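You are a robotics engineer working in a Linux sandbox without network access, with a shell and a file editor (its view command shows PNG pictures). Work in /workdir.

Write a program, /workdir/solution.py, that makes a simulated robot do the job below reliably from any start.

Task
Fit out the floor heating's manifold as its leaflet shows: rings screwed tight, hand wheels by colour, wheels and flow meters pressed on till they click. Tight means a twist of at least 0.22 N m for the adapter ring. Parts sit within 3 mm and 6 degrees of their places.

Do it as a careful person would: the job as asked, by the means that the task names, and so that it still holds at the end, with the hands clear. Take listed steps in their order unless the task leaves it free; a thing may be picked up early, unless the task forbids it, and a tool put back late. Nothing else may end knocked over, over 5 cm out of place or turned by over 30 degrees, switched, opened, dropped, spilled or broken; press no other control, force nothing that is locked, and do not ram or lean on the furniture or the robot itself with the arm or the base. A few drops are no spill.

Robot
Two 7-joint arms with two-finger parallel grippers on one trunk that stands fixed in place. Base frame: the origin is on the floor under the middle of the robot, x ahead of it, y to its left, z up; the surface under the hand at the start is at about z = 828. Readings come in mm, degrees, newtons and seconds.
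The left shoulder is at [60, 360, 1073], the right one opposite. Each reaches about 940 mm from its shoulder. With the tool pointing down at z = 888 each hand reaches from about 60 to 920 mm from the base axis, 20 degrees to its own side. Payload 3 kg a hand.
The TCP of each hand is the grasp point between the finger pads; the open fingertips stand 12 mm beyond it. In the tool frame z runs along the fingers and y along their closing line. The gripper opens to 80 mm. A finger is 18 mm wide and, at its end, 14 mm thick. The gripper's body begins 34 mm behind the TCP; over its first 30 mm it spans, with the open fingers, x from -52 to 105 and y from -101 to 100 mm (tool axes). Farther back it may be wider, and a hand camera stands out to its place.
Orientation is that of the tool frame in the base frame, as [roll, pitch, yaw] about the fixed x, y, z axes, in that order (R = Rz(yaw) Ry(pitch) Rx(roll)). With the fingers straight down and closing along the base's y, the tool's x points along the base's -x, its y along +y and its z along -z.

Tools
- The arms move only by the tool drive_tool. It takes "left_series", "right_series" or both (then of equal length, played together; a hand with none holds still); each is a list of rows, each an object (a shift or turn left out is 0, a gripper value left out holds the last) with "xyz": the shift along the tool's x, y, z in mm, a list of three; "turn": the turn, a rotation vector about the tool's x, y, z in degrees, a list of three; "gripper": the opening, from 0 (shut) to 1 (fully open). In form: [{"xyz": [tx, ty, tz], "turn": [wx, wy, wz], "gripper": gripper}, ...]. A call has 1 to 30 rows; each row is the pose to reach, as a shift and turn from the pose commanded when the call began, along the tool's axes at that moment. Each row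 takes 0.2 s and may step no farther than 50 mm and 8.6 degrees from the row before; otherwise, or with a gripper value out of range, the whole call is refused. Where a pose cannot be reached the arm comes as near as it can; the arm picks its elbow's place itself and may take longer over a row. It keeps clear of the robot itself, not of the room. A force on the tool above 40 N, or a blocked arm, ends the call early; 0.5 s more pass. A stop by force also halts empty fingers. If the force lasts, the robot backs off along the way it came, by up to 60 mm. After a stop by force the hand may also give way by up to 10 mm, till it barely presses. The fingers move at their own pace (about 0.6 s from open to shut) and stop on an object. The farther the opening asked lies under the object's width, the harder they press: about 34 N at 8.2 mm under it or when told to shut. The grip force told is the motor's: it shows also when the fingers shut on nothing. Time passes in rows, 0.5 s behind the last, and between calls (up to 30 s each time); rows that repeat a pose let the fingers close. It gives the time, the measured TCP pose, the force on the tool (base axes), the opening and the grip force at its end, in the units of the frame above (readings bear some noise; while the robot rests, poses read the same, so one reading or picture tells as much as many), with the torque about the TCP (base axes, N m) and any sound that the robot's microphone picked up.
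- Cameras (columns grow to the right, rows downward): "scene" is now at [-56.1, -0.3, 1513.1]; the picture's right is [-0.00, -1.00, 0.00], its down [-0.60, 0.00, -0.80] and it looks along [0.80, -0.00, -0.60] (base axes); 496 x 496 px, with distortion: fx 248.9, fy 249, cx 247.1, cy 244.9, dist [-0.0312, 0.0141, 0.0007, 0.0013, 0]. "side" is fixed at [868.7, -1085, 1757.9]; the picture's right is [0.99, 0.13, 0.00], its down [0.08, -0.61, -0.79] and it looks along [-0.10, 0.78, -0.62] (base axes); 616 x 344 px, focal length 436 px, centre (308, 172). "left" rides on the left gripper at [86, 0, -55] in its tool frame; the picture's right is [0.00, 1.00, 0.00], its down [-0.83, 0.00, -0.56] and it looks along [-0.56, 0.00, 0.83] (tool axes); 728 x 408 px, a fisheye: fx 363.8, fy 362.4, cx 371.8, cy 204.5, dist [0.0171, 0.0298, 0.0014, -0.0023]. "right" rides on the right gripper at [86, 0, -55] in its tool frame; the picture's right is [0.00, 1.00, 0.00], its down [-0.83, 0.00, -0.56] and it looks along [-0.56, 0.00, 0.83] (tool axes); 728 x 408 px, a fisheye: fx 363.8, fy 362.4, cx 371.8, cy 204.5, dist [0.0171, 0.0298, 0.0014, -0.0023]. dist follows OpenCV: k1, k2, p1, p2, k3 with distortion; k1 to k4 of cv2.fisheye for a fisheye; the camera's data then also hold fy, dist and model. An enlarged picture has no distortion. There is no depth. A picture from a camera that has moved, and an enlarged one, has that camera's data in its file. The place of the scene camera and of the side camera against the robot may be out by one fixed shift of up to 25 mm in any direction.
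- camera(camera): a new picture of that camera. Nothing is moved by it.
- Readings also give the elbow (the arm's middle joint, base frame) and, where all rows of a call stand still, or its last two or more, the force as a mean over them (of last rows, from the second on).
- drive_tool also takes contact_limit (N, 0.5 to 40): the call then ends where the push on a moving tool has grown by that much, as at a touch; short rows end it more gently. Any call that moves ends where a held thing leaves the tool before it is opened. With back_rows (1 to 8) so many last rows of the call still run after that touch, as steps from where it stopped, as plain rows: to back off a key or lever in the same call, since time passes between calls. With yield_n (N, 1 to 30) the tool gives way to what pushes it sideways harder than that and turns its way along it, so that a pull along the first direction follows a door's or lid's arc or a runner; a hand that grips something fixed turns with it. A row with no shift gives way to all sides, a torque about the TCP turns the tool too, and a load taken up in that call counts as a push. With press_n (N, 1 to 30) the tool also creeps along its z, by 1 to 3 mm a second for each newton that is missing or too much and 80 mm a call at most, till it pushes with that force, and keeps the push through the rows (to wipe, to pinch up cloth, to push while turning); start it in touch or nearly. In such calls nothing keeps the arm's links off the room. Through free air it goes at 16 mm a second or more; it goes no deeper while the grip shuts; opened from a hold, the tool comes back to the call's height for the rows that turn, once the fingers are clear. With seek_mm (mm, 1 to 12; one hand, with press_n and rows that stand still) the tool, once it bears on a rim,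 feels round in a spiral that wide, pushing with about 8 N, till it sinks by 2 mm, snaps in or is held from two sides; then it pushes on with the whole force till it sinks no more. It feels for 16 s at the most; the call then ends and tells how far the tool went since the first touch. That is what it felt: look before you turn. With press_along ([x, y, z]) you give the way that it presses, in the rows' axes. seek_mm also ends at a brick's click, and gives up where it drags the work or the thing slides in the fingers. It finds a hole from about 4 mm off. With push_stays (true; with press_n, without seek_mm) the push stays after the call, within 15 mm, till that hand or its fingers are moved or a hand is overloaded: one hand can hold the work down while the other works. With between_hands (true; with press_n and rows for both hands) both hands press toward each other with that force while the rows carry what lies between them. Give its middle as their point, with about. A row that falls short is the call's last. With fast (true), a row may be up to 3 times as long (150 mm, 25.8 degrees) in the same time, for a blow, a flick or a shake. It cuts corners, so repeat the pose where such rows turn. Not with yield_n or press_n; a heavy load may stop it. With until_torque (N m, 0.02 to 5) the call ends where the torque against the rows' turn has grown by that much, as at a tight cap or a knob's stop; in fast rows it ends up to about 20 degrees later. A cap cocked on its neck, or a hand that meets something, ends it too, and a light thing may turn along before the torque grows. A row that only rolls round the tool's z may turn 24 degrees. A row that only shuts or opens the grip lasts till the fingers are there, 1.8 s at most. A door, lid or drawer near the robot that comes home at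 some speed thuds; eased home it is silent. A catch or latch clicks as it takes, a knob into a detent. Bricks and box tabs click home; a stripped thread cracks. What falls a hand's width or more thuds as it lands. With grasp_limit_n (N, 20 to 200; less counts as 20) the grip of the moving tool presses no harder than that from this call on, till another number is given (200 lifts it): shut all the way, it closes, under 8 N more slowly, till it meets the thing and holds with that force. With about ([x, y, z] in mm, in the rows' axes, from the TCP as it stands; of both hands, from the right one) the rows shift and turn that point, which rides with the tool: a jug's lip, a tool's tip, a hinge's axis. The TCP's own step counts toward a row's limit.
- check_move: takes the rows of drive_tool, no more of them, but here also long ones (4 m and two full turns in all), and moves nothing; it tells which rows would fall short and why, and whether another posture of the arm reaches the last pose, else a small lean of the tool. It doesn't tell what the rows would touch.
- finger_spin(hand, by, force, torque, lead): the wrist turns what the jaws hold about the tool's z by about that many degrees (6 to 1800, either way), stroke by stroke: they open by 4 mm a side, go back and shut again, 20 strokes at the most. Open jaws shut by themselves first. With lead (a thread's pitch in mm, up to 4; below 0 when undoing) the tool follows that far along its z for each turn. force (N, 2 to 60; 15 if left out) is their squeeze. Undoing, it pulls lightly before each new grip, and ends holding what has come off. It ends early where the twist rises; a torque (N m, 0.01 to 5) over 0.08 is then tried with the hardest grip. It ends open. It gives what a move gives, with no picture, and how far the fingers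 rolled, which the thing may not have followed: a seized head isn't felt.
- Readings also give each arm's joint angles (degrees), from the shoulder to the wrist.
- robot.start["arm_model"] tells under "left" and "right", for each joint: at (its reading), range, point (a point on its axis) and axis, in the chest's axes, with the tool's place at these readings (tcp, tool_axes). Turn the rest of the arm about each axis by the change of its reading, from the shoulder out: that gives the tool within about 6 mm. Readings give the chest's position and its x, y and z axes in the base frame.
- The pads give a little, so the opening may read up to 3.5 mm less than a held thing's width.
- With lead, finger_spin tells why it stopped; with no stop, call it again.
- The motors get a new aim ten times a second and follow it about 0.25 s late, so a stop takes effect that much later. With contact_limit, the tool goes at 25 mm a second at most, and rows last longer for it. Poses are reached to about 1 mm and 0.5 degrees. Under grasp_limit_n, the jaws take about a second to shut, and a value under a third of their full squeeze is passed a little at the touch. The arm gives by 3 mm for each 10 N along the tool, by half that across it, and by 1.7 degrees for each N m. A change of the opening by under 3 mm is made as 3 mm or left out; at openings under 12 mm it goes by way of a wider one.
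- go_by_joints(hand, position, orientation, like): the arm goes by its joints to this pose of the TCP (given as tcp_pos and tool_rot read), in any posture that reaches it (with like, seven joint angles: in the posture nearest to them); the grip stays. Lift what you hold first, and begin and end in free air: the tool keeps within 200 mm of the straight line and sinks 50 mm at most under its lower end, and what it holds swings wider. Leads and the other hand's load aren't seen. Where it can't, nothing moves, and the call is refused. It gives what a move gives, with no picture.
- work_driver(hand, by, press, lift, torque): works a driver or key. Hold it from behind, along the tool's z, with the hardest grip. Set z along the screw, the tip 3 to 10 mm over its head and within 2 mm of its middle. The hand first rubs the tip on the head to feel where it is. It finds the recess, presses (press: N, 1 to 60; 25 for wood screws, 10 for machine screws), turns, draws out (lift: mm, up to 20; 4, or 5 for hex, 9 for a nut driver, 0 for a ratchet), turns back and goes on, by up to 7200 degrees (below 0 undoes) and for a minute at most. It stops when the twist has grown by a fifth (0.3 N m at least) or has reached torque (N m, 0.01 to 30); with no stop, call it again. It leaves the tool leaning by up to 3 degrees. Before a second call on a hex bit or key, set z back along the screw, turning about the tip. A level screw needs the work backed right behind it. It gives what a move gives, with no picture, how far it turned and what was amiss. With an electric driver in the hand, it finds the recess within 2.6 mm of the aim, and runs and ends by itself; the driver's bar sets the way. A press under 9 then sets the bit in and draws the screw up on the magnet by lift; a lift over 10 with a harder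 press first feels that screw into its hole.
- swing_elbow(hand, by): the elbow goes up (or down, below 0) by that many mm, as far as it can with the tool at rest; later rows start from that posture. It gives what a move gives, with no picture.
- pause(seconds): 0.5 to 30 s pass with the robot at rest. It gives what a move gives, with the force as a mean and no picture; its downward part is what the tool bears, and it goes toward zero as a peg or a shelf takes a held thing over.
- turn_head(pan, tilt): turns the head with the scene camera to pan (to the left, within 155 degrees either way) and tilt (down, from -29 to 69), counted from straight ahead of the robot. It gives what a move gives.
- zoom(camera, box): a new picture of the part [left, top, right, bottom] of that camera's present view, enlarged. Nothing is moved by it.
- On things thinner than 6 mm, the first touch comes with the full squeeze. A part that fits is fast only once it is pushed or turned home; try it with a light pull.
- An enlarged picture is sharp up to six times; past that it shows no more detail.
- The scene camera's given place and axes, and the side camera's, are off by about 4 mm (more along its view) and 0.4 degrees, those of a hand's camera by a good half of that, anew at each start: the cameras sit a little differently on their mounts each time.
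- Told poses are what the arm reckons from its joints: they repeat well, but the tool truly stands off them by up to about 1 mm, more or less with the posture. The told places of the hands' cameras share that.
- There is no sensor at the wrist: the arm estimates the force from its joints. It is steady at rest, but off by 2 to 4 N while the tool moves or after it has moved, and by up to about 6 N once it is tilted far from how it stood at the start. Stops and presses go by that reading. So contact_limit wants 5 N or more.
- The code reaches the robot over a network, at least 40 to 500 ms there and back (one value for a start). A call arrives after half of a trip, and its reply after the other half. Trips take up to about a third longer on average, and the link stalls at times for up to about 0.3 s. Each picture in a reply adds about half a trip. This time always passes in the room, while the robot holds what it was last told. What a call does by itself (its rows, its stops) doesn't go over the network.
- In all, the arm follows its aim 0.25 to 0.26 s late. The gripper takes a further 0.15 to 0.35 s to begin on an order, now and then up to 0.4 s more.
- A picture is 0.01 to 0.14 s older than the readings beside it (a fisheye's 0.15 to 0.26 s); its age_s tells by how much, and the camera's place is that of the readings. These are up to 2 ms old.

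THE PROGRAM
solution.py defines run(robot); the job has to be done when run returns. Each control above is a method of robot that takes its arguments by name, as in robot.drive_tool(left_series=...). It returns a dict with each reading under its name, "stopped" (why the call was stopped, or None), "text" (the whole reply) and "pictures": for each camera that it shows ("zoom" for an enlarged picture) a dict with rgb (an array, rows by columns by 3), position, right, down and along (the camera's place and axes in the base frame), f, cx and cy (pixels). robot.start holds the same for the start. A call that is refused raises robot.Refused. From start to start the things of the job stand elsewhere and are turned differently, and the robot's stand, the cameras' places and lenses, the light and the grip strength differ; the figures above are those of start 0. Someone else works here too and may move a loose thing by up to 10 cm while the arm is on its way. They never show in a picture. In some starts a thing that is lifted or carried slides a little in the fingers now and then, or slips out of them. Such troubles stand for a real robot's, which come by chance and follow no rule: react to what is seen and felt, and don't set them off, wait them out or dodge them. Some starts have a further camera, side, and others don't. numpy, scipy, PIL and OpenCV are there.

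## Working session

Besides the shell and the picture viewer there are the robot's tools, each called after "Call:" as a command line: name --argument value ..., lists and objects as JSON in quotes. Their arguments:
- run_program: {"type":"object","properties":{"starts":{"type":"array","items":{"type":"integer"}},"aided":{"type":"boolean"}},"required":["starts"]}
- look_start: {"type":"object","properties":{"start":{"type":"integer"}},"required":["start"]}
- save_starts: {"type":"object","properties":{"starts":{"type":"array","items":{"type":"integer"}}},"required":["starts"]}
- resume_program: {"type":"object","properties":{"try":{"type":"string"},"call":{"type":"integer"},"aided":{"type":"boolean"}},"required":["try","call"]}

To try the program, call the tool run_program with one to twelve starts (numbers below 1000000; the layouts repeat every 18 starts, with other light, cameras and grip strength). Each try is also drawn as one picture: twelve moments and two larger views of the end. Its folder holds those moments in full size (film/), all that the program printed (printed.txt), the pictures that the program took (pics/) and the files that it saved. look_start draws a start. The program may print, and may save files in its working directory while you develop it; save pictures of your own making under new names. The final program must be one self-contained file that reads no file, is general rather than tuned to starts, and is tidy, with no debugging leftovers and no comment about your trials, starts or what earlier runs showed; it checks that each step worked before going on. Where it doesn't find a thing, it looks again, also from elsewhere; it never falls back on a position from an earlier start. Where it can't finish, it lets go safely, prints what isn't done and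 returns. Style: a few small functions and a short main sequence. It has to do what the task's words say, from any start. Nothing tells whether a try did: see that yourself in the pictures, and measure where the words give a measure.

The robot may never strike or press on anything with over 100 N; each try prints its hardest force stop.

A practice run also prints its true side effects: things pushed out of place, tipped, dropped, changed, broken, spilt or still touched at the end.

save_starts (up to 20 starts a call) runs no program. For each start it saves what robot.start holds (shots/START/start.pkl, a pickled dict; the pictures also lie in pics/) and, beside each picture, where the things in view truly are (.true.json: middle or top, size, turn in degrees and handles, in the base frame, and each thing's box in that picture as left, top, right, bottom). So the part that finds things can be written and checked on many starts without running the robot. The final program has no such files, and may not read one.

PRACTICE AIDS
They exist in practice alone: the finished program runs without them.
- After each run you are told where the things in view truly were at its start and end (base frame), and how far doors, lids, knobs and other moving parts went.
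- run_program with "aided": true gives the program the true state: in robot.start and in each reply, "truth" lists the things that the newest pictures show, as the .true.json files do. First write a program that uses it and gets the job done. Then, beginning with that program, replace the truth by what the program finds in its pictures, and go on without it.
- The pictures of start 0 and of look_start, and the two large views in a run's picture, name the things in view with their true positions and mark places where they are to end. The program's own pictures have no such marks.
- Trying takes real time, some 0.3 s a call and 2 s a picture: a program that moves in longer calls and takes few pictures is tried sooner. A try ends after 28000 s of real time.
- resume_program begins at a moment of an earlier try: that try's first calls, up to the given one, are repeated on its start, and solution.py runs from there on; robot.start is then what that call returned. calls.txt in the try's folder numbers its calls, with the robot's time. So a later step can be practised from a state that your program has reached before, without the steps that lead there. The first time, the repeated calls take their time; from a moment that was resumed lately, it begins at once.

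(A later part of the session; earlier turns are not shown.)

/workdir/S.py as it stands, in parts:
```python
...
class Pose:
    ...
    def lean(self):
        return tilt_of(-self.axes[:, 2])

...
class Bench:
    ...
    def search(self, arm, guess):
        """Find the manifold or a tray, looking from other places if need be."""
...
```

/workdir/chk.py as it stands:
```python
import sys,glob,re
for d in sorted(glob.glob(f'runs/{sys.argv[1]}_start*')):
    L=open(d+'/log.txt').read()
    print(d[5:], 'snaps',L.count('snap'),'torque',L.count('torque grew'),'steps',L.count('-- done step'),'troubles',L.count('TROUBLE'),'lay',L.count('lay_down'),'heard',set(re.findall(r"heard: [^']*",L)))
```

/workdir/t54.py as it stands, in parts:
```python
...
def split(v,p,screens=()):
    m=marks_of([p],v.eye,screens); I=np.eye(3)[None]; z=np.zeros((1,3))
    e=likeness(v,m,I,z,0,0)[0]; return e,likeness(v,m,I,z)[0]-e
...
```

Call:
run_program --starts '[18007,36013,54002,72008,90014,108016,126012,144009,162004,180017,198010,216015]'

```text
start 18007: the program ran to its end; ended at 1223 s after 804 calls; force stops 2, the hardest at 43 N; side effects: none; picture: runs/041_start18007/film.png
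truly, at the start (base frame, mm): heating manifold middle [616.0, -21.0, 868.0], turned -80.0 degrees; valve insert middle [688.0, 262.0, 852.0], turned -35.0 degrees; valve insert middle [646.0, 331.0, 852.0], turned -156.0 degrees; valve insert middle [615.0, 385.0, 852.0], turned -105.0 degrees; valve insert middle [629.0, 269.0, 852.0], turned -134.0 degrees; adapter ring middle [567.0, 395.0, 840.0], turned -85.0 degrees; red hand wheel middle [547.0, -247.0, 852.0], turned -89.0 degrees; flow meter middle [650.0, -382.0, 863.0], turned -89.0 degrees; adapter ring middle [573.0, 332.0, 840.0], turned -85.0 degrees; yellow hand wheel middle [653.0, -317.0, 852.0], turned -89.0 degrees; flow meter middle [597.0, -455.0, 863.0], turned -95.0 degrees; adapter ring middle [576.0, 278.0, 840.0], turned 102.0 degrees; green hand wheel middle [549.0, -320.0, 852.0], turned -89.0 degrees; flow meter middle [581.0, -384.0, 863.0], turned -89.0 degrees; adapter ring middle [578.0, 198.0, 840.0], turned -75.0 degrees; blue hand wheel middle [616.0, -235.0, 852.0], turned -90.0 degrees
truly, at the end (base frame, mm): heating manifold middle [615.0, -21.0, 868.0], turned -80.0 degrees; valve insert middle [641.0, 77.0, 908.0], turned -57.0 degrees; valve insert middle [661.0, -45.0, 908.0], turned -179.0 degrees; valve insert middle [672.0, -105.0, 908.0], turned -126.0 degrees; valve insert middle [651.0, 17.0, 908.0], turned -155.0 degrees; adapter ring middle [641.0, 78.0, 908.0], turned -68.0 degrees; red hand wheel middle [641.0, 78.0, 927.0], turned -94.0 degrees; flow meter middle [564.0, 65.0, 909.0], turned -59.0 degrees; adapter ring middle [661.0, -44.0, 908.0], turned -129.0 degrees; yellow hand wheel middle [651.0, 17.0, 927.0], turned -66.0 degrees; flow meter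 middle [584.0, -57.0, 909.0], turned -76.0 degrees; adapter ring middle [672.0, -105.0, 908.0], turned 99.0 degrees; green hand wheel middle [661.0, -44.0, 927.0], turned -27.0 degrees; flow meter middle [574.0, 4.0, 909.0], turned -69.0 degrees; adapter ring middle [651.0, 17.0, 908.0], turned -40.0 degrees; blue hand wheel middle [672.0, -105.0, 927.0], turned -16.0 degrees
TROUBLE 452 pick the yellow hand wheel is no longer where it was
TROUBLE 671 pick something is in the way of the right fingers
TROUBLE 732 press_home the flow meter does not click
TROUBLE 755 press_home the flow meter does not click
real 1843 cpu 67 sim 1223.1

start 36013: the program ran to its end; ended at 1097 s after 723 calls; force stops 0; side effects: none; picture: runs/041_start36013/film.png
truly, at the start (base frame, mm): heating manifold middle [651.0, 122.0, 868.0], turned -92.0 degrees; valve insert middle [735.0, 572.0, 852.0], turned 133.0 degrees; valve insert middle [745.0, 357.0, 852.0], turned -110.0 degrees; valve insert middle [676.0, 441.0, 852.0], turned 143.0 degrees; valve insert middle [689.0, 359.0, 852.0], turned -46.0 degrees; adapter ring middle [650.0, 549.0, 840.0], turned 137.0 degrees; red hand wheel middle [615.0, -107.0, 852.0], turned -88.0 degrees; flow meter middle [702.0, -230.0, 844.0], turned 107.0 degrees; adapter ring middle [620.0, 480.0, 840.0], turned -86.0 degrees; yellow hand wheel middle [722.0, -175.0, 852.0], turned -88.0 degrees; flow meter middle [693.0, -295.0, 863.0], turned -88.0 degrees; adapter ring middle [624.0, 417.0, 840.0], turned -86.0 degrees; green hand wheel middle [601.0, -180.0, 852.0], turned 167.0 degrees; flow meter middle [651.0, -243.0, 863.0], turned -88.0 degrees; adapter ring middle [628.0, 353.0, 840.0], turned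 -86.0 degrees; blue hand wheel middle [680.0, -102.0, 852.0], turned -153.0 degrees
truly, at the end (base frame, mm): heating manifold middle [650.0, 123.0, 868.0], turned -93.0 degrees; valve insert middle [696.0, 213.0, 908.0], turned 13.0 degrees; valve insert middle [694.0, 151.0, 908.0], turned -111.0 degrees; valve insert middle [690.0, 89.0, 908.0], turned 131.0 degrees; valve insert middle [687.0, 27.0, 908.0], turned -66.0 degrees; adapter ring middle [696.0, 213.0, 908.0], turned 27.0 degrees; red hand wheel middle [696.0, 213.0, 927.0], turned -82.0 degrees; flow meter middle [609.0, 31.0, 909.0], turned -141.0 degrees; adapter ring middle [690.0, 90.0, 908.0], turned -120.0 degrees; yellow hand wheel middle [693.0, 151.0, 927.0], turned -108.0 degrees; flow meter middle [618.0, 217.0, 909.0], turned -58.0 degrees; adapter ring middle [687.0, 28.0, 908.0], turned -119.0 degrees; green hand wheel middle [690.0, 90.0, 927.0], turned -176.0 degrees; flow meter middle [612.0, 93.0, 909.0], turned -71.0 degrees; adapter ring middle [693.0, 151.0, 908.0], turned -53.0 degrees; blue hand wheel middle [687.0, 28.0, 927.0], turned -137.0 degrees
real 1691 cpu 54 sim 1096.5

start 54002: the program ran to its end; ended at 1141 s after 769 calls; force stops 0; side effects: none; picture: runs/041_start54002/film.png
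truly, at the start (base frame, mm): heating manifold middle [782.0, -80.0, 868.0], turned -92.0 degrees; valve insert middle [781.0, 328.0, 852.0], turned 116.0 degrees; valve insert middle [853.0, 158.0, 852.0], turned 46.0 degrees; valve insert middle [775.0, 207.0, 852.0], turned 152.0 degrees; valve insert middle [789.0, 138.0, 852.0], turned -88.0 degrees; adapter ring middle [694.0, 346.0, 840.0], turned -152.0 degrees; red hand wheel middle [716.0, -313.0, 852.0], turned 104.0 degrees; flow meter middle [844.0, -440.0, 844.0], turned 127.0 degrees; adapter ring middle [769.0, 277.0, 840.0], turned 77.0 degrees; yellow hand wheel middle [819.0, -375.0, 852.0], turned -91.0 degrees; flow meter middle [784.0, -492.0, 863.0], turned -91.0 degrees; adapter ring middle [702.0, 227.0, 840.0], turned 61.0 degrees; green hand wheel middle [700.0, -382.0, 852.0], turned 4.0 degrees; flow meter middle [744.0, -439.0, 863.0], turned -91.0 degrees; adapter ring middle [724.0, 149.0, 840.0], turned -89.0 degrees; blue hand wheel middle [790.0, -294.0, 852.0], turned -39.0 degrees
truly, at the end (base frame, mm): heating manifold middle [738.0, -78.0, 868.0], turned -94.0 degrees; valve insert middle [786.0, 11.0, 908.0], turned 34.0 degrees; valve insert middle [777.0, -112.0, 908.0], turned 27.0 degrees; valve insert middle [782.0, -51.0, 908.0], turned 143.0 degrees; valve insert middle [773.0, -174.0, 908.0], turned -117.0 degrees; adapter ring middle [787.0, 11.0, 908.0], turned 103.0 degrees; red hand wheel middle [787.0, 11.0, 927.0], turned 101.0 degrees; flow meter middle [696.0, -169.0, 909.0], turned -172.0 degrees; adapter ring middle [778.0, -112.0, 908.0], turned 29.0 degrees; yellow hand wheel middle [782.0, -50.0, 927.0], turned -51.0 degrees; flow meter middle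 [700.0, -107.0, 909.0], turned -69.0 degrees; adapter ring middle [773.0, -174.0, 908.0], turned -5.0 degrees; green hand wheel middle [778.0, -112.0, 927.0], turned 59.0 degrees; flow meter middle [709.0, 17.0, 909.0], turned -70.0 degrees; adapter ring middle [782.0, -50.0, 908.0], turned -45.0 degrees; blue hand wheel middle [773.0, -174.0, 927.0], turned 16.0 degrees
real 1682 cpu 62 sim 1141.5

start 72008: the program ran to its end; ended at 1316 s after 824 calls; force stops 0; side effects: none; picture: runs/041_start72008/film.png
truly, at the start (base frame, mm): heating manifold middle [805.0, 80.0, 868.0], turned -91.0 degrees; valve insert middle [844.0, 519.0, 852.0], turned -68.0 degrees; valve insert middle [841.0, 457.0, 852.0], turned -146.0 degrees; valve insert middle [758.0, 494.0, 852.0], turned 166.0 degrees; valve insert middle [834.0, 320.0, 852.0], turned 155.0 degrees; adapter ring middle [711.0, 497.0, 840.0], turned -90.0 degrees; red hand wheel middle [699.0, -154.0, 852.0], turned -5.0 degrees; flow meter middle [813.0, -294.0, 863.0], turned -92.0 degrees; adapter ring middle [710.0, 433.0, 840.0], turned -90.0 degrees; yellow hand wheel middle [819.0, -229.0, 852.0], turned -92.0 degrees; flow meter middle [830.0, -350.0, 844.0], turned -161.0 degrees; adapter ring middle [710.0, 369.0, 840.0], turned -90.0 degrees; green hand wheel middle [745.0, -231.0, 852.0], turned -44.0 degrees; flow meter middle [685.0, -252.0, 844.0], turned 44.0 degrees; adapter ring middle [710.0, 305.0, 840.0], turned -90.0 degrees; blue hand wheel middle [782.0, -146.0, 852.0], turned -74.0 degrees
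truly, at the end (base frame, mm): heating manifold middle [760.0, 81.0, 868.0], turned -92.0 degrees; valve insert middle [805.0, 173.0, 908.0], turned -175.0 degrees; valve insert middle [801.0, 49.0, 908.0], turned -160.0 degrees; valve insert middle [803.0, 111.0, 908.0], turned 106.0 degrees; valve insert middle [800.0, -13.0, 908.0], turned 137.0 degrees; adapter ring middle [803.0, 111.0, 908.0], turned 173.0 degrees; red hand wheel middle [805.0, 173.0, 927.0], turned 95.0 degrees; flow meter middle [727.0, 175.0, 909.0], turned -62.0 degrees; adapter ring middle [801.0, 49.0, 908.0], turned -120.0 degrees; yellow hand wheel middle [803.0, 111.0, 927.0], turned -17.0 degrees; flow meter middle [721.0, -11.0, 909.0], turned -174.0 degrees; adapter ring middle [799.0, -13.0, 908.0], turned -140.0 degrees; green hand wheel middle [801.0, 49.0, 927.0], turned -17.0 degrees; flow meter middle [723.0, 51.0, 909.0], turned -149.0 degrees; adapter ring middle [805.0, 173.0, 908.0], turned -48.0 degrees; blue hand wheel middle [799.0, -13.0, 927.0], turned -46.0 degrees
real 1939 cpu 78 sim 1315.6

start 90014: the program ran to its end; ended at 1384 s after 804 calls; force stops 0; side effects: none; picture: runs/041_start90014/film.png
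truly, at the start (base frame, mm): heating manifold middle [808.0, -67.0, 868.0], turned -91.0 degrees; valve insert middle [851.0, 338.0, 852.0], turned 84.0 degrees; valve insert middle [785.0, 166.0, 852.0], turned -33.0 degrees; valve insert middle [683.0, 200.0, 852.0], turned 70.0 degrees; valve insert middle [858.0, 132.0, 852.0], turned 54.0 degrees; adapter ring middle [710.0, 358.0, 840.0], turned -56.0 degrees; red hand wheel middle [715.0, -303.0, 852.0], turned -86.0 degrees; flow meter middle [825.0, -411.0, 844.0], turned 139.0 degrees; adapter ring middle [728.0, 285.0, 840.0], turned -91.0 degrees; yellow hand wheel middle [813.0, -360.0, 852.0], turned -175.0 degrees; flow meter middle [827.0, -499.0, 844.0], turned 143.0 degrees; adapter ring middle [770.0, 232.0, 840.0], turned 9.0 degrees; green hand wheel middle [720.0, -376.0, 852.0], turned -86.0 degrees; flow meter middle [714.0, -453.0, 844.0], turned 109.0 degrees; adapter ring middle [726.0, 157.0, 840.0], turned -91.0 degrees; blue hand wheel middle [787.0, -298.0, 852.0], turned 158.0 degrees
truly, at the end (base frame, mm): heating manifold middle [767.0, -68.0, 868.0], turned -92.0 degrees; valve insert middle [808.0, -101.0, 908.0], turned 63.0 degrees; valve insert middle [810.0, -39.0, 908.0], turned -40.0 degrees; valve insert middle [806.0, -163.0, 908.0], turned -174.0 degrees; valve insert middle [813.0, 23.0, 908.0], turned 32.0 degrees; adapter ring middle [813.0, 23.0, 908.0], turned -119.0 degrees; red hand wheel middle [813.0, 23.0, 927.0], turned -70.0 degrees; flow meter middle [730.0, -98.0, 909.0], turned -128.0 degrees; adapter ring middle [805.0, -163.0, 908.0], turned 118.0 degrees; yellow hand wheel middle [810.0, -39.0, 927.0], turned -107.0 degrees; flow meter middle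 [727.0, -160.0, 909.0], turned -170.0 degrees; adapter ring middle [810.0, -39.0, 908.0], turned -7.0 degrees; green hand wheel middle [808.0, -101.0, 927.0], turned -50.0 degrees; flow meter middle [732.0, -36.0, 909.0], turned -117.0 degrees; adapter ring middle [808.0, -101.0, 908.0], turned -37.0 degrees; blue hand wheel middle [805.0, -163.0, 927.0], turned -164.0 degrees
real 2066 cpu 70 sim 1384.2

start 108016: the program ran to its end; ended at 1412 s after 779 calls; force stops 0; side effects: none; picture: runs/041_start108016/film.png
truly, at the start (base frame, mm): heating manifold middle [790.0, 77.0, 868.0], turned -98.0 degrees; valve insert middle [840.0, 484.0, 852.0], turned -156.0 degrees; valve insert middle [768.0, 475.0, 852.0], turned 175.0 degrees; valve insert middle [844.0, 384.0, 852.0], turned 108.0 degrees; valve insert middle [852.0, 293.0, 852.0], turned -124.0 degrees; adapter ring middle [717.0, 511.0, 840.0], turned -89.0 degrees; red hand wheel middle [698.0, -157.0, 852.0], turned -92.0 degrees; flow meter middle [816.0, -324.0, 844.0], turned -161.0 degrees; adapter ring middle [722.0, 434.0, 840.0], turned -89.0 degrees; yellow hand wheel middle [795.0, -226.0, 852.0], turned 44.0 degrees; flow meter middle [772.0, -368.0, 863.0], turned 24.0 degrees; adapter ring middle [723.0, 370.0, 840.0], turned -89.0 degrees; green hand wheel middle [695.0, -230.0, 852.0], turned -92.0 degrees; flow meter middle [723.0, -296.0, 863.0], turned -92.0 degrees; adapter ring middle [723.0, 306.0, 840.0], turned -89.0 degrees; blue hand wheel middle [802.0, -161.0, 852.0], turned -92.0 degrees
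truly, at the end (base frame, mm): heating manifold middle [748.0, 83.0, 868.0], turned -99.0 degrees; valve insert middle [803.0, 168.0, 908.0], turned -131.0 degrees; valve insert middle [794.0, 107.0, 908.0], turned 163.0 degrees; valve insert middle [775.0, -15.0, 908.0], turned 86.0 degrees; valve insert middle [784.0, 46.0, 908.0], turned -146.0 degrees; adapter ring middle [803.0, 168.0, 908.0], turned 145.0 degrees; red hand wheel middle [803.0, 168.0, 927.0], turned 42.0 degrees; flow meter middle [698.0, -4.0, 909.0], turned -105.0 degrees; adapter ring middle [784.0, 46.0, 908.0], turned 147.0 degrees; yellow hand wheel middle [794.0, 107.0, 927.0], turned 143.0 degrees; flow meter middle [717.0, 119.0, 909.0], turned 44.0 degrees; adapter ring middle [775.0, -15.0, 908.0], turned -154.0 degrees; green hand wheel middle [784.0, 46.0, 927.0], turned -25.0 degrees; flow meter middle [707.0, 58.0, 909.0], turned -73.0 degrees; adapter ring middle [794.0, 107.0, 908.0], turned -46.0 degrees; blue hand wheel middle [775.0, -15.0, 927.0], turned -87.0 degrees
TROUBLE 535 pick the fingers have not got the green hand wheel
real 2081 cpu 63 sim 1412.1

start 126012: the program ran to its end; ended at 1408 s after 757 calls; force stops 0; side effects: none; picture: runs/041_start126012/film.png
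truly, at the start (base frame, mm): heating manifold middle [789.0, -10.0, 868.0], turned -92.0 degrees; valve insert middle [797.0, 314.0, 852.0], turned 161.0 degrees; valve insert middle [770.0, 366.0, 852.0], turned -25.0 degrees; valve insert middle [824.0, 364.0, 852.0], turned 148.0 degrees; valve insert middle [827.0, 187.0, 852.0], turned -77.0 degrees; adapter ring middle [719.0, 396.0, 840.0], turned -90.0 degrees; red hand wheel middle [729.0, -260.0, 852.0], turned 124.0 degrees; flow meter middle [845.0, -413.0, 844.0], turned 92.0 degrees; adapter ring middle [719.0, 332.0, 840.0], turned -90.0 degrees; yellow hand wheel middle [811.0, -322.0, 852.0], turned -88.0 degrees; flow meter middle [763.0, -451.0, 863.0], turned 84.0 degrees; adapter ring middle [719.0, 268.0, 840.0], turned -90.0 degrees; green hand wheel middle [707.0, -327.0, 852.0], turned -88.0 degrees; flow meter middle [740.0, -390.0, 863.0], turned -88.0 degrees; adapter ring middle [719.0, 204.0, 840.0], turned -90.0 degrees; blue hand wheel middle [808.0, -250.0, 852.0], turned -88.0 degrees
truly, at the end (base frame, mm): heating manifold middle [748.0, -10.0, 868.0], turned -94.0 degrees; valve insert middle [792.0, 18.0, 908.0], turned 141.0 degrees; valve insert middle [787.0, -44.0, 908.0], turned -45.0 degrees; valve insert middle [783.0, -106.0, 908.0], turned 117.0 degrees; valve insert middle [796.0, 79.0, 908.0], turned -100.0 degrees; adapter ring middle [796.0, 79.0, 908.0], turned -59.0 degrees; red hand wheel middle [796.0, 79.0, 927.0], turned 120.0 degrees; flow meter middle [705.0, -101.0, 909.0], turned -105.0 degrees; adapter ring middle [783.0, -106.0, 908.0], turned -140.0 degrees; yellow hand wheel middle [792.0, 17.0, 927.0], turned -72.0 degrees; flow meter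 middle [710.0, -39.0, 909.0], turned 101.0 degrees; adapter ring middle [787.0, -44.0, 908.0], turned -117.0 degrees; green hand wheel middle [787.0, -44.0, 927.0], turned -48.0 degrees; flow meter middle [719.0, 85.0, 909.0], turned -68.0 degrees; adapter ring middle [792.0, 17.0, 908.0], turned -61.0 degrees; blue hand wheel middle [783.0, -106.0, 927.0], turned -58.0 degrees
real 2114 cpu 59 sim 1408.3

start 144009: the program ran to its end; ended at 1300 s after 795 calls; force stops 0; side effects: none; picture: runs/041_start144009/film.png
truly, at the start (base frame, mm): heating manifold middle [732.0, -74.0, 868.0], turned -88.0 degrees; valve insert middle [805.0, 221.0, 852.0], turned -4.0 degrees; valve insert middle [724.0, 155.0, 852.0], turned 82.0 degrees; valve insert middle [632.0, 181.0, 852.0], turned -170.0 degrees; valve insert middle [723.0, 208.0, 852.0], turned 85.0 degrees; adapter ring middle [657.0, 334.0, 840.0], turned -83.0 degrees; red hand wheel middle [656.0, -311.0, 852.0], turned -87.0 degrees; flow meter middle [796.0, -432.0, 844.0], turned -85.0 degrees; adapter ring middle [665.0, 271.0, 840.0], turned -83.0 degrees; yellow hand wheel middle [763.0, -380.0, 852.0], turned -87.0 degrees; flow meter middle [723.0, -468.0, 844.0], turned -172.0 degrees; adapter ring middle [672.0, 207.0, 840.0], turned -83.0 degrees; green hand wheel middle [660.0, -384.0, 852.0], turned -87.0 degrees; flow meter middle [670.0, -453.0, 844.0], turned -85.0 degrees; adapter ring middle [680.0, 144.0, 840.0], turned -83.0 degrees; blue hand wheel middle [760.0, -307.0, 852.0], turned -87.0 degrees
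truly, at the end (base frame, mm): heating manifold middle [729.0, -74.0, 868.0], turned -89.0 degrees; valve insert middle [770.0, -42.0, 908.0], turned -13.0 degrees; valve insert middle [769.0, 20.0, 908.0], turned 157.0 degrees; valve insert middle [771.0, -104.0, 908.0], turned 179.0 degrees; valve insert middle [773.0, -165.0, 908.0], turned 68.0 degrees; adapter ring middle [769.0, 20.0, 908.0], turned -67.0 degrees; red hand wheel middle [769.0, 20.0, 927.0], turned -55.0 degrees; flow meter middle [694.0, -105.0, 909.0], turned -148.0 degrees; adapter ring middle [773.0, -166.0, 908.0], turned 102.0 degrees; yellow hand wheel middle [770.0, -42.0, 927.0], turned -23.0 degrees; flow meter middle [695.0, -167.0, 909.0], turned -172.0 degrees; adapter ring middle [772.0, -104.0, 908.0], turned -134.0 degrees; green hand wheel middle [772.0, -104.0, 927.0], turned -22.0 degrees; flow meter middle [692.0, -43.0, 909.0], turned -174.0 degrees; adapter ring middle [770.0, -42.0, 908.0], turned -54.0 degrees; blue hand wheel middle [773.0, -166.0, 927.0], turned -48.0 degrees
TROUBLE 62 pick the valve insert is no longer where it was
real 1916 cpu 86 sim 1300.2

start 162004: the program ran to its end; ended at 1226 s after 819 calls; force stops 0; side effects: none; picture: runs/041_start162004/film.png
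truly, at the start (base frame, mm): heating manifold middle [698.0, 78.0, 868.0], turned -90.0 degrees; valve insert middle [738.0, 453.0, 852.0], turned 51.0 degrees; valve insert middle [673.0, 406.0, 852.0], turned -31.0 degrees; valve insert middle [751.0, 317.0, 852.0], turned 59.0 degrees; valve insert middle [712.0, 294.0, 852.0], turned -90.0 degrees; adapter ring middle [661.0, 480.0, 840.0], turned -62.0 degrees; red hand wheel middle [615.0, -146.0, 852.0], turned -90.0 degrees; flow meter middle [747.0, -302.0, 844.0], turned -11.0 degrees; adapter ring middle [618.0, 421.0, 840.0], turned -90.0 degrees; yellow hand wheel middle [718.0, -220.0, 852.0], turned -90.0 degrees; flow meter middle [716.0, -349.0, 844.0], turned 65.0 degrees; adapter ring middle [619.0, 357.0, 840.0], turned -90.0 degrees; green hand wheel middle [614.0, -219.0, 852.0], turned -90.0 degrees; flow meter middle [586.0, -278.0, 844.0], turned 116.0 degrees; adapter ring middle [656.0, 296.0, 840.0], turned -179.0 degrees; blue hand wheel middle [719.0, -147.0, 852.0], turned -90.0 degrees
truly, at the end (base frame, mm): heating manifold middle [696.0, 80.0, 868.0], turned -91.0 degrees; valve insert middle [740.0, 172.0, 908.0], turned 64.0 degrees; valve insert middle [738.0, 48.0, 908.0], turned -53.0 degrees; valve insert middle [737.0, -14.0, 908.0], turned 38.0 degrees; valve insert middle [739.0, 110.0, 908.0], turned -102.0 degrees; adapter ring middle [740.0, 172.0, 908.0], turned -148.0 degrees; red hand wheel middle [740.0, 172.0, 927.0], turned -50.0 degrees; flow meter middle [659.0, -13.0, 909.0], turned 166.0 degrees; adapter ring middle [738.0, 48.0, 908.0], turned -127.0 degrees; yellow hand wheel middle [739.0, 110.0, 927.0], turned -50.0 degrees; flow meter middle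 [660.0, 49.0, 909.0], turned -125.0 degrees; adapter ring middle [737.0, -14.0, 908.0], turned -129.0 degrees; green hand wheel middle [738.0, 48.0, 927.0], turned -62.0 degrees; flow meter middle [661.0, 111.0, 909.0], turned -140.0 degrees; adapter ring middle [739.0, 110.0, 908.0], turned 160.0 degrees; blue hand wheel middle [737.0, -14.0, 927.0], turned -62.0 degrees
real 1850 cpu 84 sim 1226.3

start 180017: the program ran to its end; ended at 1287 s after 818 calls; force stops 0; side effects: none; picture: runs/041_start180017/film.png
truly, at the start (base frame, mm): heating manifold middle [695.0, 80.0, 868.0], turned -80.0 degrees; valve insert middle [568.0, 378.0, 852.0], turned -138.0 degrees; valve insert middle [665.0, 301.0, 852.0], turned -40.0 degrees; valve insert middle [741.0, 458.0, 852.0], turned -163.0 degrees; valve insert middle [739.0, 312.0, 852.0], turned -44.0 degrees; adapter ring middle [575.0, 502.0, 840.0], turned 118.0 degrees; red hand wheel middle [646.0, -156.0, 852.0], turned 60.0 degrees; flow meter middle [741.0, -297.0, 844.0], turned 81.0 degrees; adapter ring middle [608.0, 438.0, 840.0], turned -91.0 degrees; yellow hand wheel middle [722.0, -221.0, 852.0], turned -85.0 degrees; flow meter middle [699.0, -341.0, 863.0], turned -85.0 degrees; adapter ring middle [637.0, 368.0, 840.0], turned -138.0 degrees; green hand wheel middle [636.0, -233.0, 852.0], turned 158.0 degrees; flow meter middle [654.0, -292.0, 863.0], turned -85.0 degrees; adapter ring middle [606.0, 310.0, 840.0], turned -91.0 degrees; blue hand wheel middle [716.0, -148.0, 852.0], turned -85.0 degrees
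truly, at the end (base frame, mm): heating manifold middle [694.0, 80.0, 868.0], turned -81.0 degrees; valve insert middle [751.0, -5.0, 908.0], turned -155.0 degrees; valve insert middle [740.0, 56.0, 908.0], turned -62.0 degrees; valve insert middle [731.0, 117.0, 908.0], turned -126.0 degrees; valve insert middle [721.0, 178.0, 908.0], turned -127.0 degrees; adapter ring middle [720.0, 178.0, 908.0], turned 0.0 degrees; red hand wheel middle [720.0, 178.0, 927.0], turned 78.0 degrees; flow meter middle [674.0, -18.0, 909.0], turned -126.0 degrees; adapter ring middle [741.0, 56.0, 908.0], turned -130.0 degrees; yellow hand wheel middle [731.0, 117.0, 927.0], turned -59.0 degrees; flow meter middle [643.0, 165.0, 909.0], turned -54.0 degrees; adapter ring middle [751.0, -5.0, 908.0], turned -178.0 degrees; green hand wheel middle [741.0, 56.0, 927.0], turned -133.0 degrees; flow meter middle [654.0, 104.0, 909.0], turned -65.0 degrees; adapter ring middle [731.0, 117.0, 908.0], turned 177.0 degrees; blue hand wheel middle [751.0, -5.0, 927.0], turned -126.0 degrees
TROUBLE 100 pick the fingers have not got the valve insert
real 1903 cpu 78 sim 1287.3

start 198010: the program ran to its end; ended at 1337 s after 727 calls; force stops 0; side effects: none; picture: runs/041_start198010/film.png
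truly, at the start (base frame, mm): heating manifold middle [716.0, -69.0, 868.0], turned -92.0 degrees; valve insert middle [709.0, 298.0, 852.0], turned 116.0 degrees; valve insert middle [725.0, 146.0, 852.0], turned -11.0 degrees; valve insert middle [794.0, 245.0, 852.0], turned -68.0 degrees; valve insert middle [715.0, 211.0, 852.0], turned -38.0 degrees; adapter ring middle [655.0, 340.0, 840.0], turned -86.0 degrees; red hand wheel middle [680.0, -301.0, 852.0], turned -7.0 degrees; flow meter middle [793.0, -464.0, 844.0], turned -129.0 degrees; adapter ring middle [639.0, 274.0, 840.0], turned -58.0 degrees; yellow hand wheel middle [776.0, -373.0, 852.0], turned -94.0 degrees; flow meter middle [734.0, -488.0, 863.0], turned -94.0 degrees; adapter ring middle [664.0, 212.0, 840.0], turned -86.0 degrees; green hand wheel middle [695.0, -363.0, 852.0], turned 76.0 degrees; flow meter middle [698.0, -432.0, 863.0], turned -94.0 degrees; adapter ring middle [647.0, 158.0, 840.0], turned -22.0 degrees; blue hand wheel middle [782.0, -300.0, 852.0], turned -94.0 degrees
truly, at the end (base frame, mm): heating manifold middle [714.0, -69.0, 868.0], turned -93.0 degrees; valve insert middle [754.0, -102.0, 908.0], turned 95.0 degrees; valve insert middle [751.0, -164.0, 908.0], turned -40.0 degrees; valve insert middle [760.0, 21.0, 908.0], turned -92.0 degrees; valve insert middle [757.0, -41.0, 908.0], turned -47.0 degrees; adapter ring middle [757.0, -41.0, 908.0], turned 160.0 degrees; red hand wheel middle [760.0, 21.0, 927.0], turned 37.0 degrees; flow meter middle [673.0, -160.0, 909.0], turned -153.0 degrees; adapter ring middle [751.0, -164.0, 908.0], turned -119.0 degrees; yellow hand wheel middle [757.0, -41.0, 927.0], turned -88.0 degrees; flow meter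 middle [676.0, -99.0, 909.0], turned -71.0 degrees; adapter ring middle [754.0, -102.0, 908.0], turned -163.0 degrees; green hand wheel middle [754.0, -102.0, 927.0], turned 152.0 degrees; flow meter middle [682.0, 25.0, 909.0], turned -76.0 degrees; adapter ring middle [760.0, 21.0, 908.0], turned -102.0 degrees; blue hand wheel middle [751.0, -164.0, 927.0], turned -53.0 degrees
real 1951 cpu 60 sim 1336.8

start 216015: the program ran to its end; ended at 1265 s after 767 calls; force stops 0; side effects: none; picture: runs/041_start216015/film.png
truly, at the start (base frame, mm): heating manifold middle [694.0, -83.0, 868.0], turned -87.0 degrees; valve insert middle [716.0, 350.0, 852.0], turned 66.0 degrees; valve insert middle [737.0, 125.0, 852.0], turned 68.0 degrees; valve insert middle [727.0, 226.0, 852.0], turned -92.0 degrees; valve insert middle [799.0, 250.0, 852.0], turned 14.0 degrees; adapter ring middle [654.0, 330.0, 840.0], turned -83.0 degrees; red hand wheel middle [648.0, -312.0, 852.0], turned -84.0 degrees; flow meter middle [762.0, -440.0, 863.0], turned -84.0 degrees; adapter ring middle [662.0, 267.0, 840.0], turned -83.0 degrees; yellow hand wheel middle [732.0, -382.0, 852.0], turned -92.0 degrees; flow meter middle [775.0, -506.0, 844.0], turned -174.0 degrees; adapter ring middle [651.0, 201.0, 840.0], turned -17.0 degrees; green hand wheel middle [656.0, -385.0, 852.0], turned -84.0 degrees; flow meter middle [635.0, -434.0, 844.0], turned 113.0 degrees; adapter ring middle [679.0, 140.0, 840.0], turned -83.0 degrees; blue hand wheel middle [713.0, -300.0, 852.0], turned 162.0 degrees
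truly, at the end (base frame, mm): heating manifold middle [694.0, -83.0, 868.0], turned -87.0 degrees; valve insert middle [732.0, 12.0, 908.0], turned -4.0 degrees; valve insert middle [734.0, -50.0, 908.0], turned 72.0 degrees; valve insert middle [740.0, -173.0, 908.0], turned -119.0 degrees; valve insert middle [737.0, -112.0, 908.0], turned -16.0 degrees; adapter ring middle [731.0, 12.0, 908.0], turned -62.0 degrees; red hand wheel middle [731.0, 12.0, 927.0], turned -40.0 degrees; flow meter middle [654.0, 8.0, 909.0], turned -63.0 degrees; adapter ring middle [738.0, -112.0, 908.0], turned -118.0 degrees; yellow hand wheel middle [734.0, -50.0, 927.0], turned -41.0 degrees; flow meter middle [660.0, -116.0, 909.0], turned -118.0 degrees; adapter ring middle [741.0, -174.0, 908.0], turned -59.0 degrees; green hand wheel middle [738.0, -112.0, 927.0], turned -80.0 degrees; flow meter middle [657.0, -54.0, 909.0], turned -129.0 degrees; adapter ring middle [734.0, -50.0, 908.0], turned -63.0 degrees; blue hand wheel middle [741.0, -174.0, 927.0], turned -159.0 degrees
real 1851 cpu 71 sim 1265.1
```

```bash
cd /workdir; python3 chk.py 041; awk '{n=substr($0,2,4)+0} n>=655' runs/041_start18007/log.txt | cut -c1-235 | grep -v "r20$" | awk 'NR<=200' | grep -v "^\[.*sightings" | cut -c1-210 | tail -n +1 | head -130
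```

```text
041_start108016 snaps 8 torque 4 steps 22 troubles 1 lay 1 heard {'heard: snap'}
041_start126012 snaps 8 torque 4 steps 22 troubles 0 lay 1 heard {'heard: snap'}
041_start144009 snaps 8 torque 4 steps 22 troubles 1 lay 3 heard {'heard: snap'}
041_start162004 snaps 8 torque 4 steps 22 troubles 0 lay 4 heard {'heard: snap'}
041_start180017 snaps 8 torque 4 steps 22 troubles 1 lay 4 heard {'heard: snap'}
041_start18007 snaps 8 torque 4 steps 22 troubles 4 lay 2 heard {'heard: snap'}
041_start198010 snaps 8 torque 4 steps 22 troubles 0 lay 1 heard {'heard: snap'}
041_start216015 snaps 8 torque 4 steps 22 troubles 0 lay 2 heard {'heard: snap'}
041_start36013 snaps 8 torque 4 steps 22 troubles 0 lay 1 heard {'heard: snap'}
041_start54002 snaps 8 torque 4 steps 22 troubles 0 lay 1 heard {'heard: snap'}
041_start72008 snaps 8 torque 4 steps 22 troubles 0 lay 2 heard {'heard: snap'}
041_start90014 snaps 8 torque 4 steps 22 troubles 0 lay 2 heard {'heard: snap'}
[ 655  990]   * drive_tool [584.9, -56.5, 921.6] [179.8, 0.1, -160.0] F [-3.5, -0.5, 26.4] M [0.1, 0.07, 0.15] w 15.8 g 30.2 q4 114.3  []
[ 656  991]   * drive_tool [584.2, -56.4, 920.7] [179.9, 0.2, -160.0] F [-10.2, -1.4, 32.4] M [0.04, 0.03, 0.14] w 15.8 g 29.9 q4 114.4  ['heard: snap']
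[ 657  992]   * drive_tool [584.2, -56.4, 920.7] [179.9, 0.0, -159.9] F [-0.6, 4.4, 6.6] M [0.15, -0.14, 0.09] w 15.8 g 29.8 q4 114.5  []
[ 657  992]   press_home [584.2 -56.4 920.7] F[-0.6  4.4  6.6]
[ 659  995]   set_jaws 32 w31.9 F[0.3 0.2 1.7]
[ 662  998]   view_manifold <[614.4 -19.6 828. ] y9.8 s1.84>
[ 662  998]   see/confirm d[-0.3  0.1  0. ] turn 0.0 s1.83
[ 662  998] -- done step 21
[ 662  998] fit flow meter 3
[ 666 1004]   survey flo[ 524. -457.]t97:1.37
[ 666 1004]   pick right <opt 14.8 at [ 524.5 -409.6  850.3] h90 lean46 span16+16>
[ 669 1011]     see/pick d[0.4 0.  0. ] turn 2.1 s1.46
[ 671 1015]     feel_to True miss [-0.   0.5  5.9] F[0.6 0.  5.1]
[ 671 1015]     TROUBLE something is in the way of the right fingers 
[ 672 1016] fit flow meter 3
[ 676 1024]   survey flo[ 524. -457.]t97:1.43
[ 676 1024]   pick right <opt 8.4 at [ 519.6 -450.7  855. ] h-106 lean50 span27+14>
[ 679 1033]     see/pick d[-0.5  1.   0. ] turn 2.6 s1.35
[ 683 1038]     feel_to False miss [ 0.4  0.3 -0.6] F[ 1.3 -2.1  0.4]
[ 687 1043]     set_jaws 0 w11.8 F[ 1.3 -4.5  0.9]
[ 688 1044]   lay_down right right
[ 691 1050]     see/held d[-0.1 -0.  -0.2] foot[-0.7 -0.   0.1] turn -1.2 s0.07
[ 691 1050]     choose lay the flow meter down <opt 7.3 at [ 599.3 -333.   855. ] h-110 lean50 span27+10>
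[ 695 1062]     feel_to True miss [-0.2 -0.1  0.9] F[-0.5 -1.  -0.3]
[ 697 1064]     set_jaws 41 w40.6 F[ 0.5 -2.  -1.2]
[ 703 1074]   survey flo[ 596. -327.]t97:1.33
[ 703 1074]   pick right <opt 11.5 at [ 603.5 -296.4  849.9] h77 lean46 span24+16>
[ 705 1080]     see/pick d[ 0.3 -1.7  0. ] turn 1.1 s1.49
[ 709 1086]     feel_to False miss [0.2 0.3 0.6] F[0.  1.3 3.4]
[ 713 1090]     set_jaws 0 w23.8 F[0.5 0.7 1.6]
[ 714 1092]   put_in right 3
[ 714 1092]     choose fit the flow meter <opt 3.2 at [ 590.  -121.2  909. ] h40 lean51 span24+10>
[ 716 1095]     view_manifold <[615.  -19.2 828. ] y9.9 s1.47>
[ 716 1095]     see/held d[1.  0.8 1. ] foot[1.  0.8 1. ] turn 0.1 s0.50
[ 716 1095]     choose fit the flow meter <opt 3.3 at [ 590.  -120.1  907.4] h30 lean51 span24+10>
[ 721 1105]     feel_to False miss [ 0.1 -0.6  0. ] F[ 2.1 -0.3  0.6]
[ 724 1107]     see/held d[0.2 0.1 1.3] foot[0.2 0.1 1.3] turn 0.0 s0.53
[ 725 1109]     feel_to True miss [0.6 0.5 7.7] F[ 2.5 -1.7  1.6]
[ 726 1110]   * drive_tool [590.5, -119.7, 908.1] [179.6, 51.5, -150.3] F [5.6, -0.9, 9.0] M [0.52, 0.06, -0.04] w 23.8 g 30.1 q4 131.0  []
[ 727 1111]   * drive_tool [590.5, -119.8, 908.0] [179.5, 51.7, -150.4] F [4.8, -1.5, 15.6] M [0.57, 0.02, -0.02] w 23.8 g 30.0 q4 131.1  []
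[ 728 1112]   * drive_tool [590.7, -119.8, 907.7] [179.6, 51.8, -150.4] F [4.4, -1.3, 21.2] M [0.59, 0.01, -0.02] w 23.8 g 29.5 q4 131.1  []
[ 729 1112]   * drive_tool [590.7, -119.7, 907.0] [179.5, 51.9, -150.4] F [4.2, -0.4, 29.3] M [0.53, 0.08, -0.1] w 23.8 g 30.3 q4 131.1  []
[ 730 1113]   * drive_tool [590.7, -119.7, 907.0] [179.5, 52.0, -150.4] F [3.6, -0.3, 36.7] M [0.51, 0.09, -0.08] w 23.8 g 30.3 q4 131.1  []
[ 731 1114]   * drive_tool [591.3, -119.6, 908.1] [179.5, 52.1, -150.5] F [1.1, -0.4, 5.5] M [0.51, 0.11, -0.21] w 23.8 g 30.1 q4 131.2  the force on the tool passed its limit at 42 N (the readings are from aft
[ 732 1115]   * drive_tool [591.2, -119.6, 908.0] [179.5, 52.2, -150.5] F [1.9, -0.7, 8.2] M [0.49, 0.12, -0.22] w 23.8 g 29.9 q4 131.2  []
[ 732 1115]   TROUBLE the flow meter does not click 
[ 733 1116] fit flow meter 3
[ 733 1116]   put_in right 3
[ 733 1116]     choose fit the flow meter <opt 3.3 at [ 591.3 -121.8  907.7] h50 lean51 span24+10>
[ 735 1119]     view_manifold <[615.3 -20.  828. ] y9.7 s1.41>
[ 735 1119]     see/held d[1.  1.  0.8] foot[0.8 0.8 1. ] turn 0.5 s0.49
[ 735 1119]     choose fit the flow meter <opt 3.4 at [ 591.3 -122.5  907.4] h50 lean51 span24+10>
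[ 740 1128]     feel_to False miss [-0.1 -0.2 -0.3] F[ 0.6 -0.8  0.7]
[ 744 1131]     see/held d[0.1 0.1 1.3] foot[-0.1 -0.1  1.3] turn 0.4 s0.45
[ 745 1132]     feel_to True miss [-0.   0.5 19. ] F[ 2.1 -1.6  0.7]
[ 746 1134]     * drive_tool [591.6, -121.5, 911.9] [179.7, 52.0, -129.8] F [0.4, 3.1, 1.8] M [0.59, -0.02, 0.03] w 23.8 g 30.0 q4 132.5  []
[ 747 1135]   * drive_tool [591.6, -121.5, 908.9] [179.7, 51.9, -129.8] F [0.8, 2.5, 1.6] M [0.5, 0.15, -0.07] w 23.8 g 30.4 q4 132.5  []
[ 748 1136]   * drive_tool [591.4, -121.7, 908.3] [179.8, 52.1, -129.8] F [4.3, 1.6, 4.6] M [0.64, 0.08, 0.06] w 23.8 g 30.2 q4 132.5  []
[ 749 1136]   * drive_tool [591.4, -121.8, 908.2] [179.8, 52.2, -129.8] F [3.6, 1.6, 9.0] M [0.63, 0.1, 0.06] w 23.8 g 30.2 q4 132.5  []
[ 750 1137]   * drive_tool [591.5, -121.8, 908.1] [179.8, 52.4, -129.8] F [2.6, 1.5, 17.0] M [0.63, 0.05, 0.06] w 23.8 g 30.0 q4 132.6  []
[ 751 1138]   * drive_tool [591.5, -121.3, 907.0] [179.9, 52.6, -129.8] F [1.3, 2.9, 20.9] M [0.51, 0.01, 0.05] w 23.8 g 30.1 q4 132.5  []
[ 752 1139]   * drive_tool [591.5, -121.3, 907.0] [179.9, 52.6, -129.7] F [0.5, 1.9, 29.0] M [0.48, 0.05, 0.02] w 23.8 g 29.8 q4 132.5  []
[ 753 1140]   * drive_tool [591.5, -121.3, 907.0] [179.8, 52.7, -129.8] F [-0.6, 1.7, 35.1] M [0.45, 0.09, 0.0] w 23.8 g 30.0 q4 132.5  []
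[ 754 1140]   * drive_tool [592.0, -121.4, 908.3] [179.7, 52.9, -129.9] F [0.8, -1.4, 5.4] M [0.47, 0.16, 0.0] w 23.8 g 30.0 q4 132.6  the force on the tool passed its limit at 43 N (the readings are from after
[ 755 1141]   * drive_tool [592.0, -121.4, 908.3] [179.7, 52.9, -129.9] F [0.3, -2.3, 6.1] M [0.47, 0.16, 0.0] w 23.8 g 29.8 q4 132.6  []
[ 755 1141]   TROUBLE the flow meter does not click 
[ 756 1142] fit flow meter 3
[ 756 1142]   lay_down right right
[ 758 1146]     see/held d[ 1.  -0.   0.8] foot[ 0.4 -0.   1.6] turn 1.8 s0.51
[ 758 1146]     choose lay the flow meter down <opt 6.6 at [ 554.2 -277.4  850. ] h-81 lean45 span24+10>
[ 761 1158]     feel_to True miss [-0.5 -0.5  1.7] F[-0.2 -1.3  1.1]
[ 763 1160]     set_jaws 40 w40.7 F[-1.  -1.6 -0.2]
[ 768 1168]   survey flo[ 554. -249.]t97:1.41
[ 768 1168]   pick right <opt 7.1 at [ 559.8 -295.8  850.1] h-83 lean52 span16+16>
[ 771 1175]     see/pick d[-0.7  1.7  0. ] turn 0.3 s1.41
[ 775 1181]     feel_to False miss [0.4 0.4 0.1] F[ 1.8 -1.8 -0.2]
[ 779 1185]     set_jaws 0 w14.9 F[-0.6 -3.  -0.9]
[ 780 1187]   put_in right 3
[ 780 1187]     choose fit the flow meter <opt 2.4 at [ 588.9 -123.1  925.3] h40 lean45 span16+10>
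[ 783 1193]     view_manifold <[614.4 -19.8 828. ] y9.8 s1.47>
[ 783 1193]     see/held d[ 1.2  1.  -0.5] foot[ 1.3  1.1 -0.7] turn -0.5 s0.55
[ 783 1193]     choose fit the flow meter <opt 2.4 at [ 587.2 -123.8  924.7] h40 lean44 span16+10>
[ 787 1200]     feel_to False miss [ 0.7 -0.3  0.5] F[ 0.  -2.4  1.6]
[ 791 1204]     see/held d[0.5 0.4 0.2] foot[0.2 0.1 0.3] turn 0.7 s0.51
[ 792 1205]     feel_to True miss [ 0.8  0.1 18.5] F[ 3.1 -2.1 -1.3]
[ 793 1207]     * drive_tool [588.1, -123.4, 925.6] [-179.9, 44.8, -140.3] F [5.6, -1.2, 0.7] M [0.59, -0.04, -0.01] w 14.9 g 30.0 q4 129.0  []
[ 794 1207]   * drive_tool [588.0, -123.5, 925.4] [-179.9, 45.0, -140.3] F [5.0, -0.9, 6.2] M [0.6, -0.02, 0.01] w 14.9 g 30.2 q4 129.1  []
[ 795 1208]   * drive_tool [587.9, -123.6, 925.3] [-179.9, 45.2, -140.3] F [4.1, -1.6, 14.6] M [0.61, 0.02, 0.08] w 14.9 g 30.5 q4 129.1  []
[ 796 1209]   * drive_tool [587.9, -123.6, 925.1] [-180.0, 45.4, -140.3] F [4.9, -1.6, 19.2] M [0.55, 0.05, 0.08] w 14.9 g 29.9 q4 129.1  []
[ 797 1210]   * drive_tool [588.0, -122.9, 924.2] [-179.9, 45.4, -140.2] F [5.1, 0.7, 22.2] M [0.43, -0.08, 0.0] w 14.9 g 30.0 q4 129.0  ['heard: snap']
[ 798 1211]   * drive_tool [588.0, -122.9, 924.2] [-180.0, 45.0, -140.3] F [5.1, 0.2, 2.1] M [0.58, -0.17, 0.01] w 14.9 g 30.1 q4 129.0  []
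[ 798 1211]   press_home [ 588.  -122.9  924.2] F[5.1 0.2 2.1]
[ 800 1214]   set_jaws 32 w31.9 F[ 1.6 -1.1  0. ]
[ 803 1219]   view_manifold <[613.7 -19.8 828. ] y9.6 s1.79>
[ 803 1219]   see/confirm d[-0.2  0.5  0. ] turn 0.0 s1.69
[ 803 1219] -- done step 22
```

```bash
cd /workdir && cat > t60.py <<'E'
import glob,re,collections
C=collections.Counter(); F=collections.defaultdict(list)
for d in sorted(glob.glob('runs/03[79]_start*')+glob.glob('runs/04[0-9]_start*')):
    L=open(d+'/log.txt').read().split('\n'); cur=None; held=None; fmax=0
    for l in L:
        m=re.search(r'choose fit the (flow meter|\w+ hand wheel) <opt .* lean(\d+) span(\d+)',l)
        if m: cur=(m[1][-5:],int(m[3]),int(m[2])>30); fmax=0; lean=m[2]
        if 'see/held' in l: held=l
        m=re.search(r'\* drive_tool .* F \[([^\]]*)\]',l)
        if m and cur: fmax=max(fmax,float(m[1].split(',')[2]))
        if cur and 'press_home' in l: C[cur,'ok']+=1; F[cur].append(round(fmax)); 
        if cur and 'does not click' in l: C[cur,'no']+=1
        if cur and cur[1]==24 and ('press_home' in l or 'does not click' in l): print(d[5:],lean,fmax,held[12:].strip())
        if 'press_home' in l or 'does not click' in l: cur=None
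for k in sorted(C): print(k,C[k])
for k in F: print(k,sorted(F[k])[-12:])
E
python3 t60.py; grep -h TROUBLE runs/039_*/log.txt runs/04[01]_*/log.txt | cut -c12- | sed 's/^ *//; s/(.*//; s/red\|green\|blue\|yellow//' | cut -c1-70 | sort | uniq -c | sort -rn
```

```text
039_start91 51 22.2 see/held d[0.5 0.5 0.8] foot[0.3 0.3 0.8] turn 0.5 s0.52
039_start95 51 37.1 see/held d[0.1 0.1 1.3] foot[-0.  -0.   1.3] turn 0.4 s0.53
040_start96 50 14.2 see/held d[ 0.8  0.7 -0.6] foot[ 0.9  0.8 -0.6] turn -0.3 s0.48
040_start99 47 25.0 see/held d[ 1.1  0.6 -1.4] foot[ 0.  -0.  -1.4] turn 2.2 s0.45
041_start18007 51 36.7 see/held d[0.2 0.1 1.3] foot[0.2 0.1 1.3] turn 0.0 s0.53
041_start18007 51 35.1 see/held d[0.1 0.1 1.3] foot[-0.1 -0.1  1.3] turn 0.4 s0.45
041_start216015 44 23.5 see/held d[ 0.6  0.3 -0.4] foot[ 1.2  0.7 -0.4] turn -1.3 s0.47
(('meter', 16, False), 'ok') 54
(('meter', 16, True), 'ok') 61
(('meter', 24, True), 'no') 2
(('meter', 24, True), 'ok') 5
(('wheel', 42, False), 'ok') 109
(('wheel', 42, True), 'ok') 11
('wheel', 42, False) [26, 26, 27, 27, 28, 28, 28, 28, 28, 29, 31, 31]
('meter', 16, True) [26, 26, 26, 26, 27, 27, 27, 28, 28, 28, 30, 33]
('wheel', 42, True) [14, 15, 18, 19, 19, 19, 20, 22, 24, 24, 25]
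('meter', 16, False) [27, 27, 28, 29, 30, 30, 31, 31, 32, 32, 32, 33]
('meter', 24, True) [14, 22, 24, 25, 37]
      6 TROUBLE the flow meter has slipped out of the fingers 
      4 TROUBLE the valve insert is no longer where it was 
      3 TROUBLE the valve insert has slipped out of the fingers 
      3 TROUBLE the fingers have not got the valve insert 
      3 TROUBLE the  hand wheel has slipped out of the fingers 
      2 TROUBLE the right hand did not get there: stopped in row 3 
      2 TROUBLE the flow meter does not click 
      2 TROUBLE something is in the way of the right fingers 
      1 TROUBLE the left hand did not get there: stopped in row 3 
      1 TROUBLE the flow meter has shifted in the fingers 
      1 TROUBLE the fingers have not got the adapter ring 
      1 TROUBLE the fingers have not got the  hand wheel 
      1 TROUBLE the  hand wheel is no longer where it was 
```

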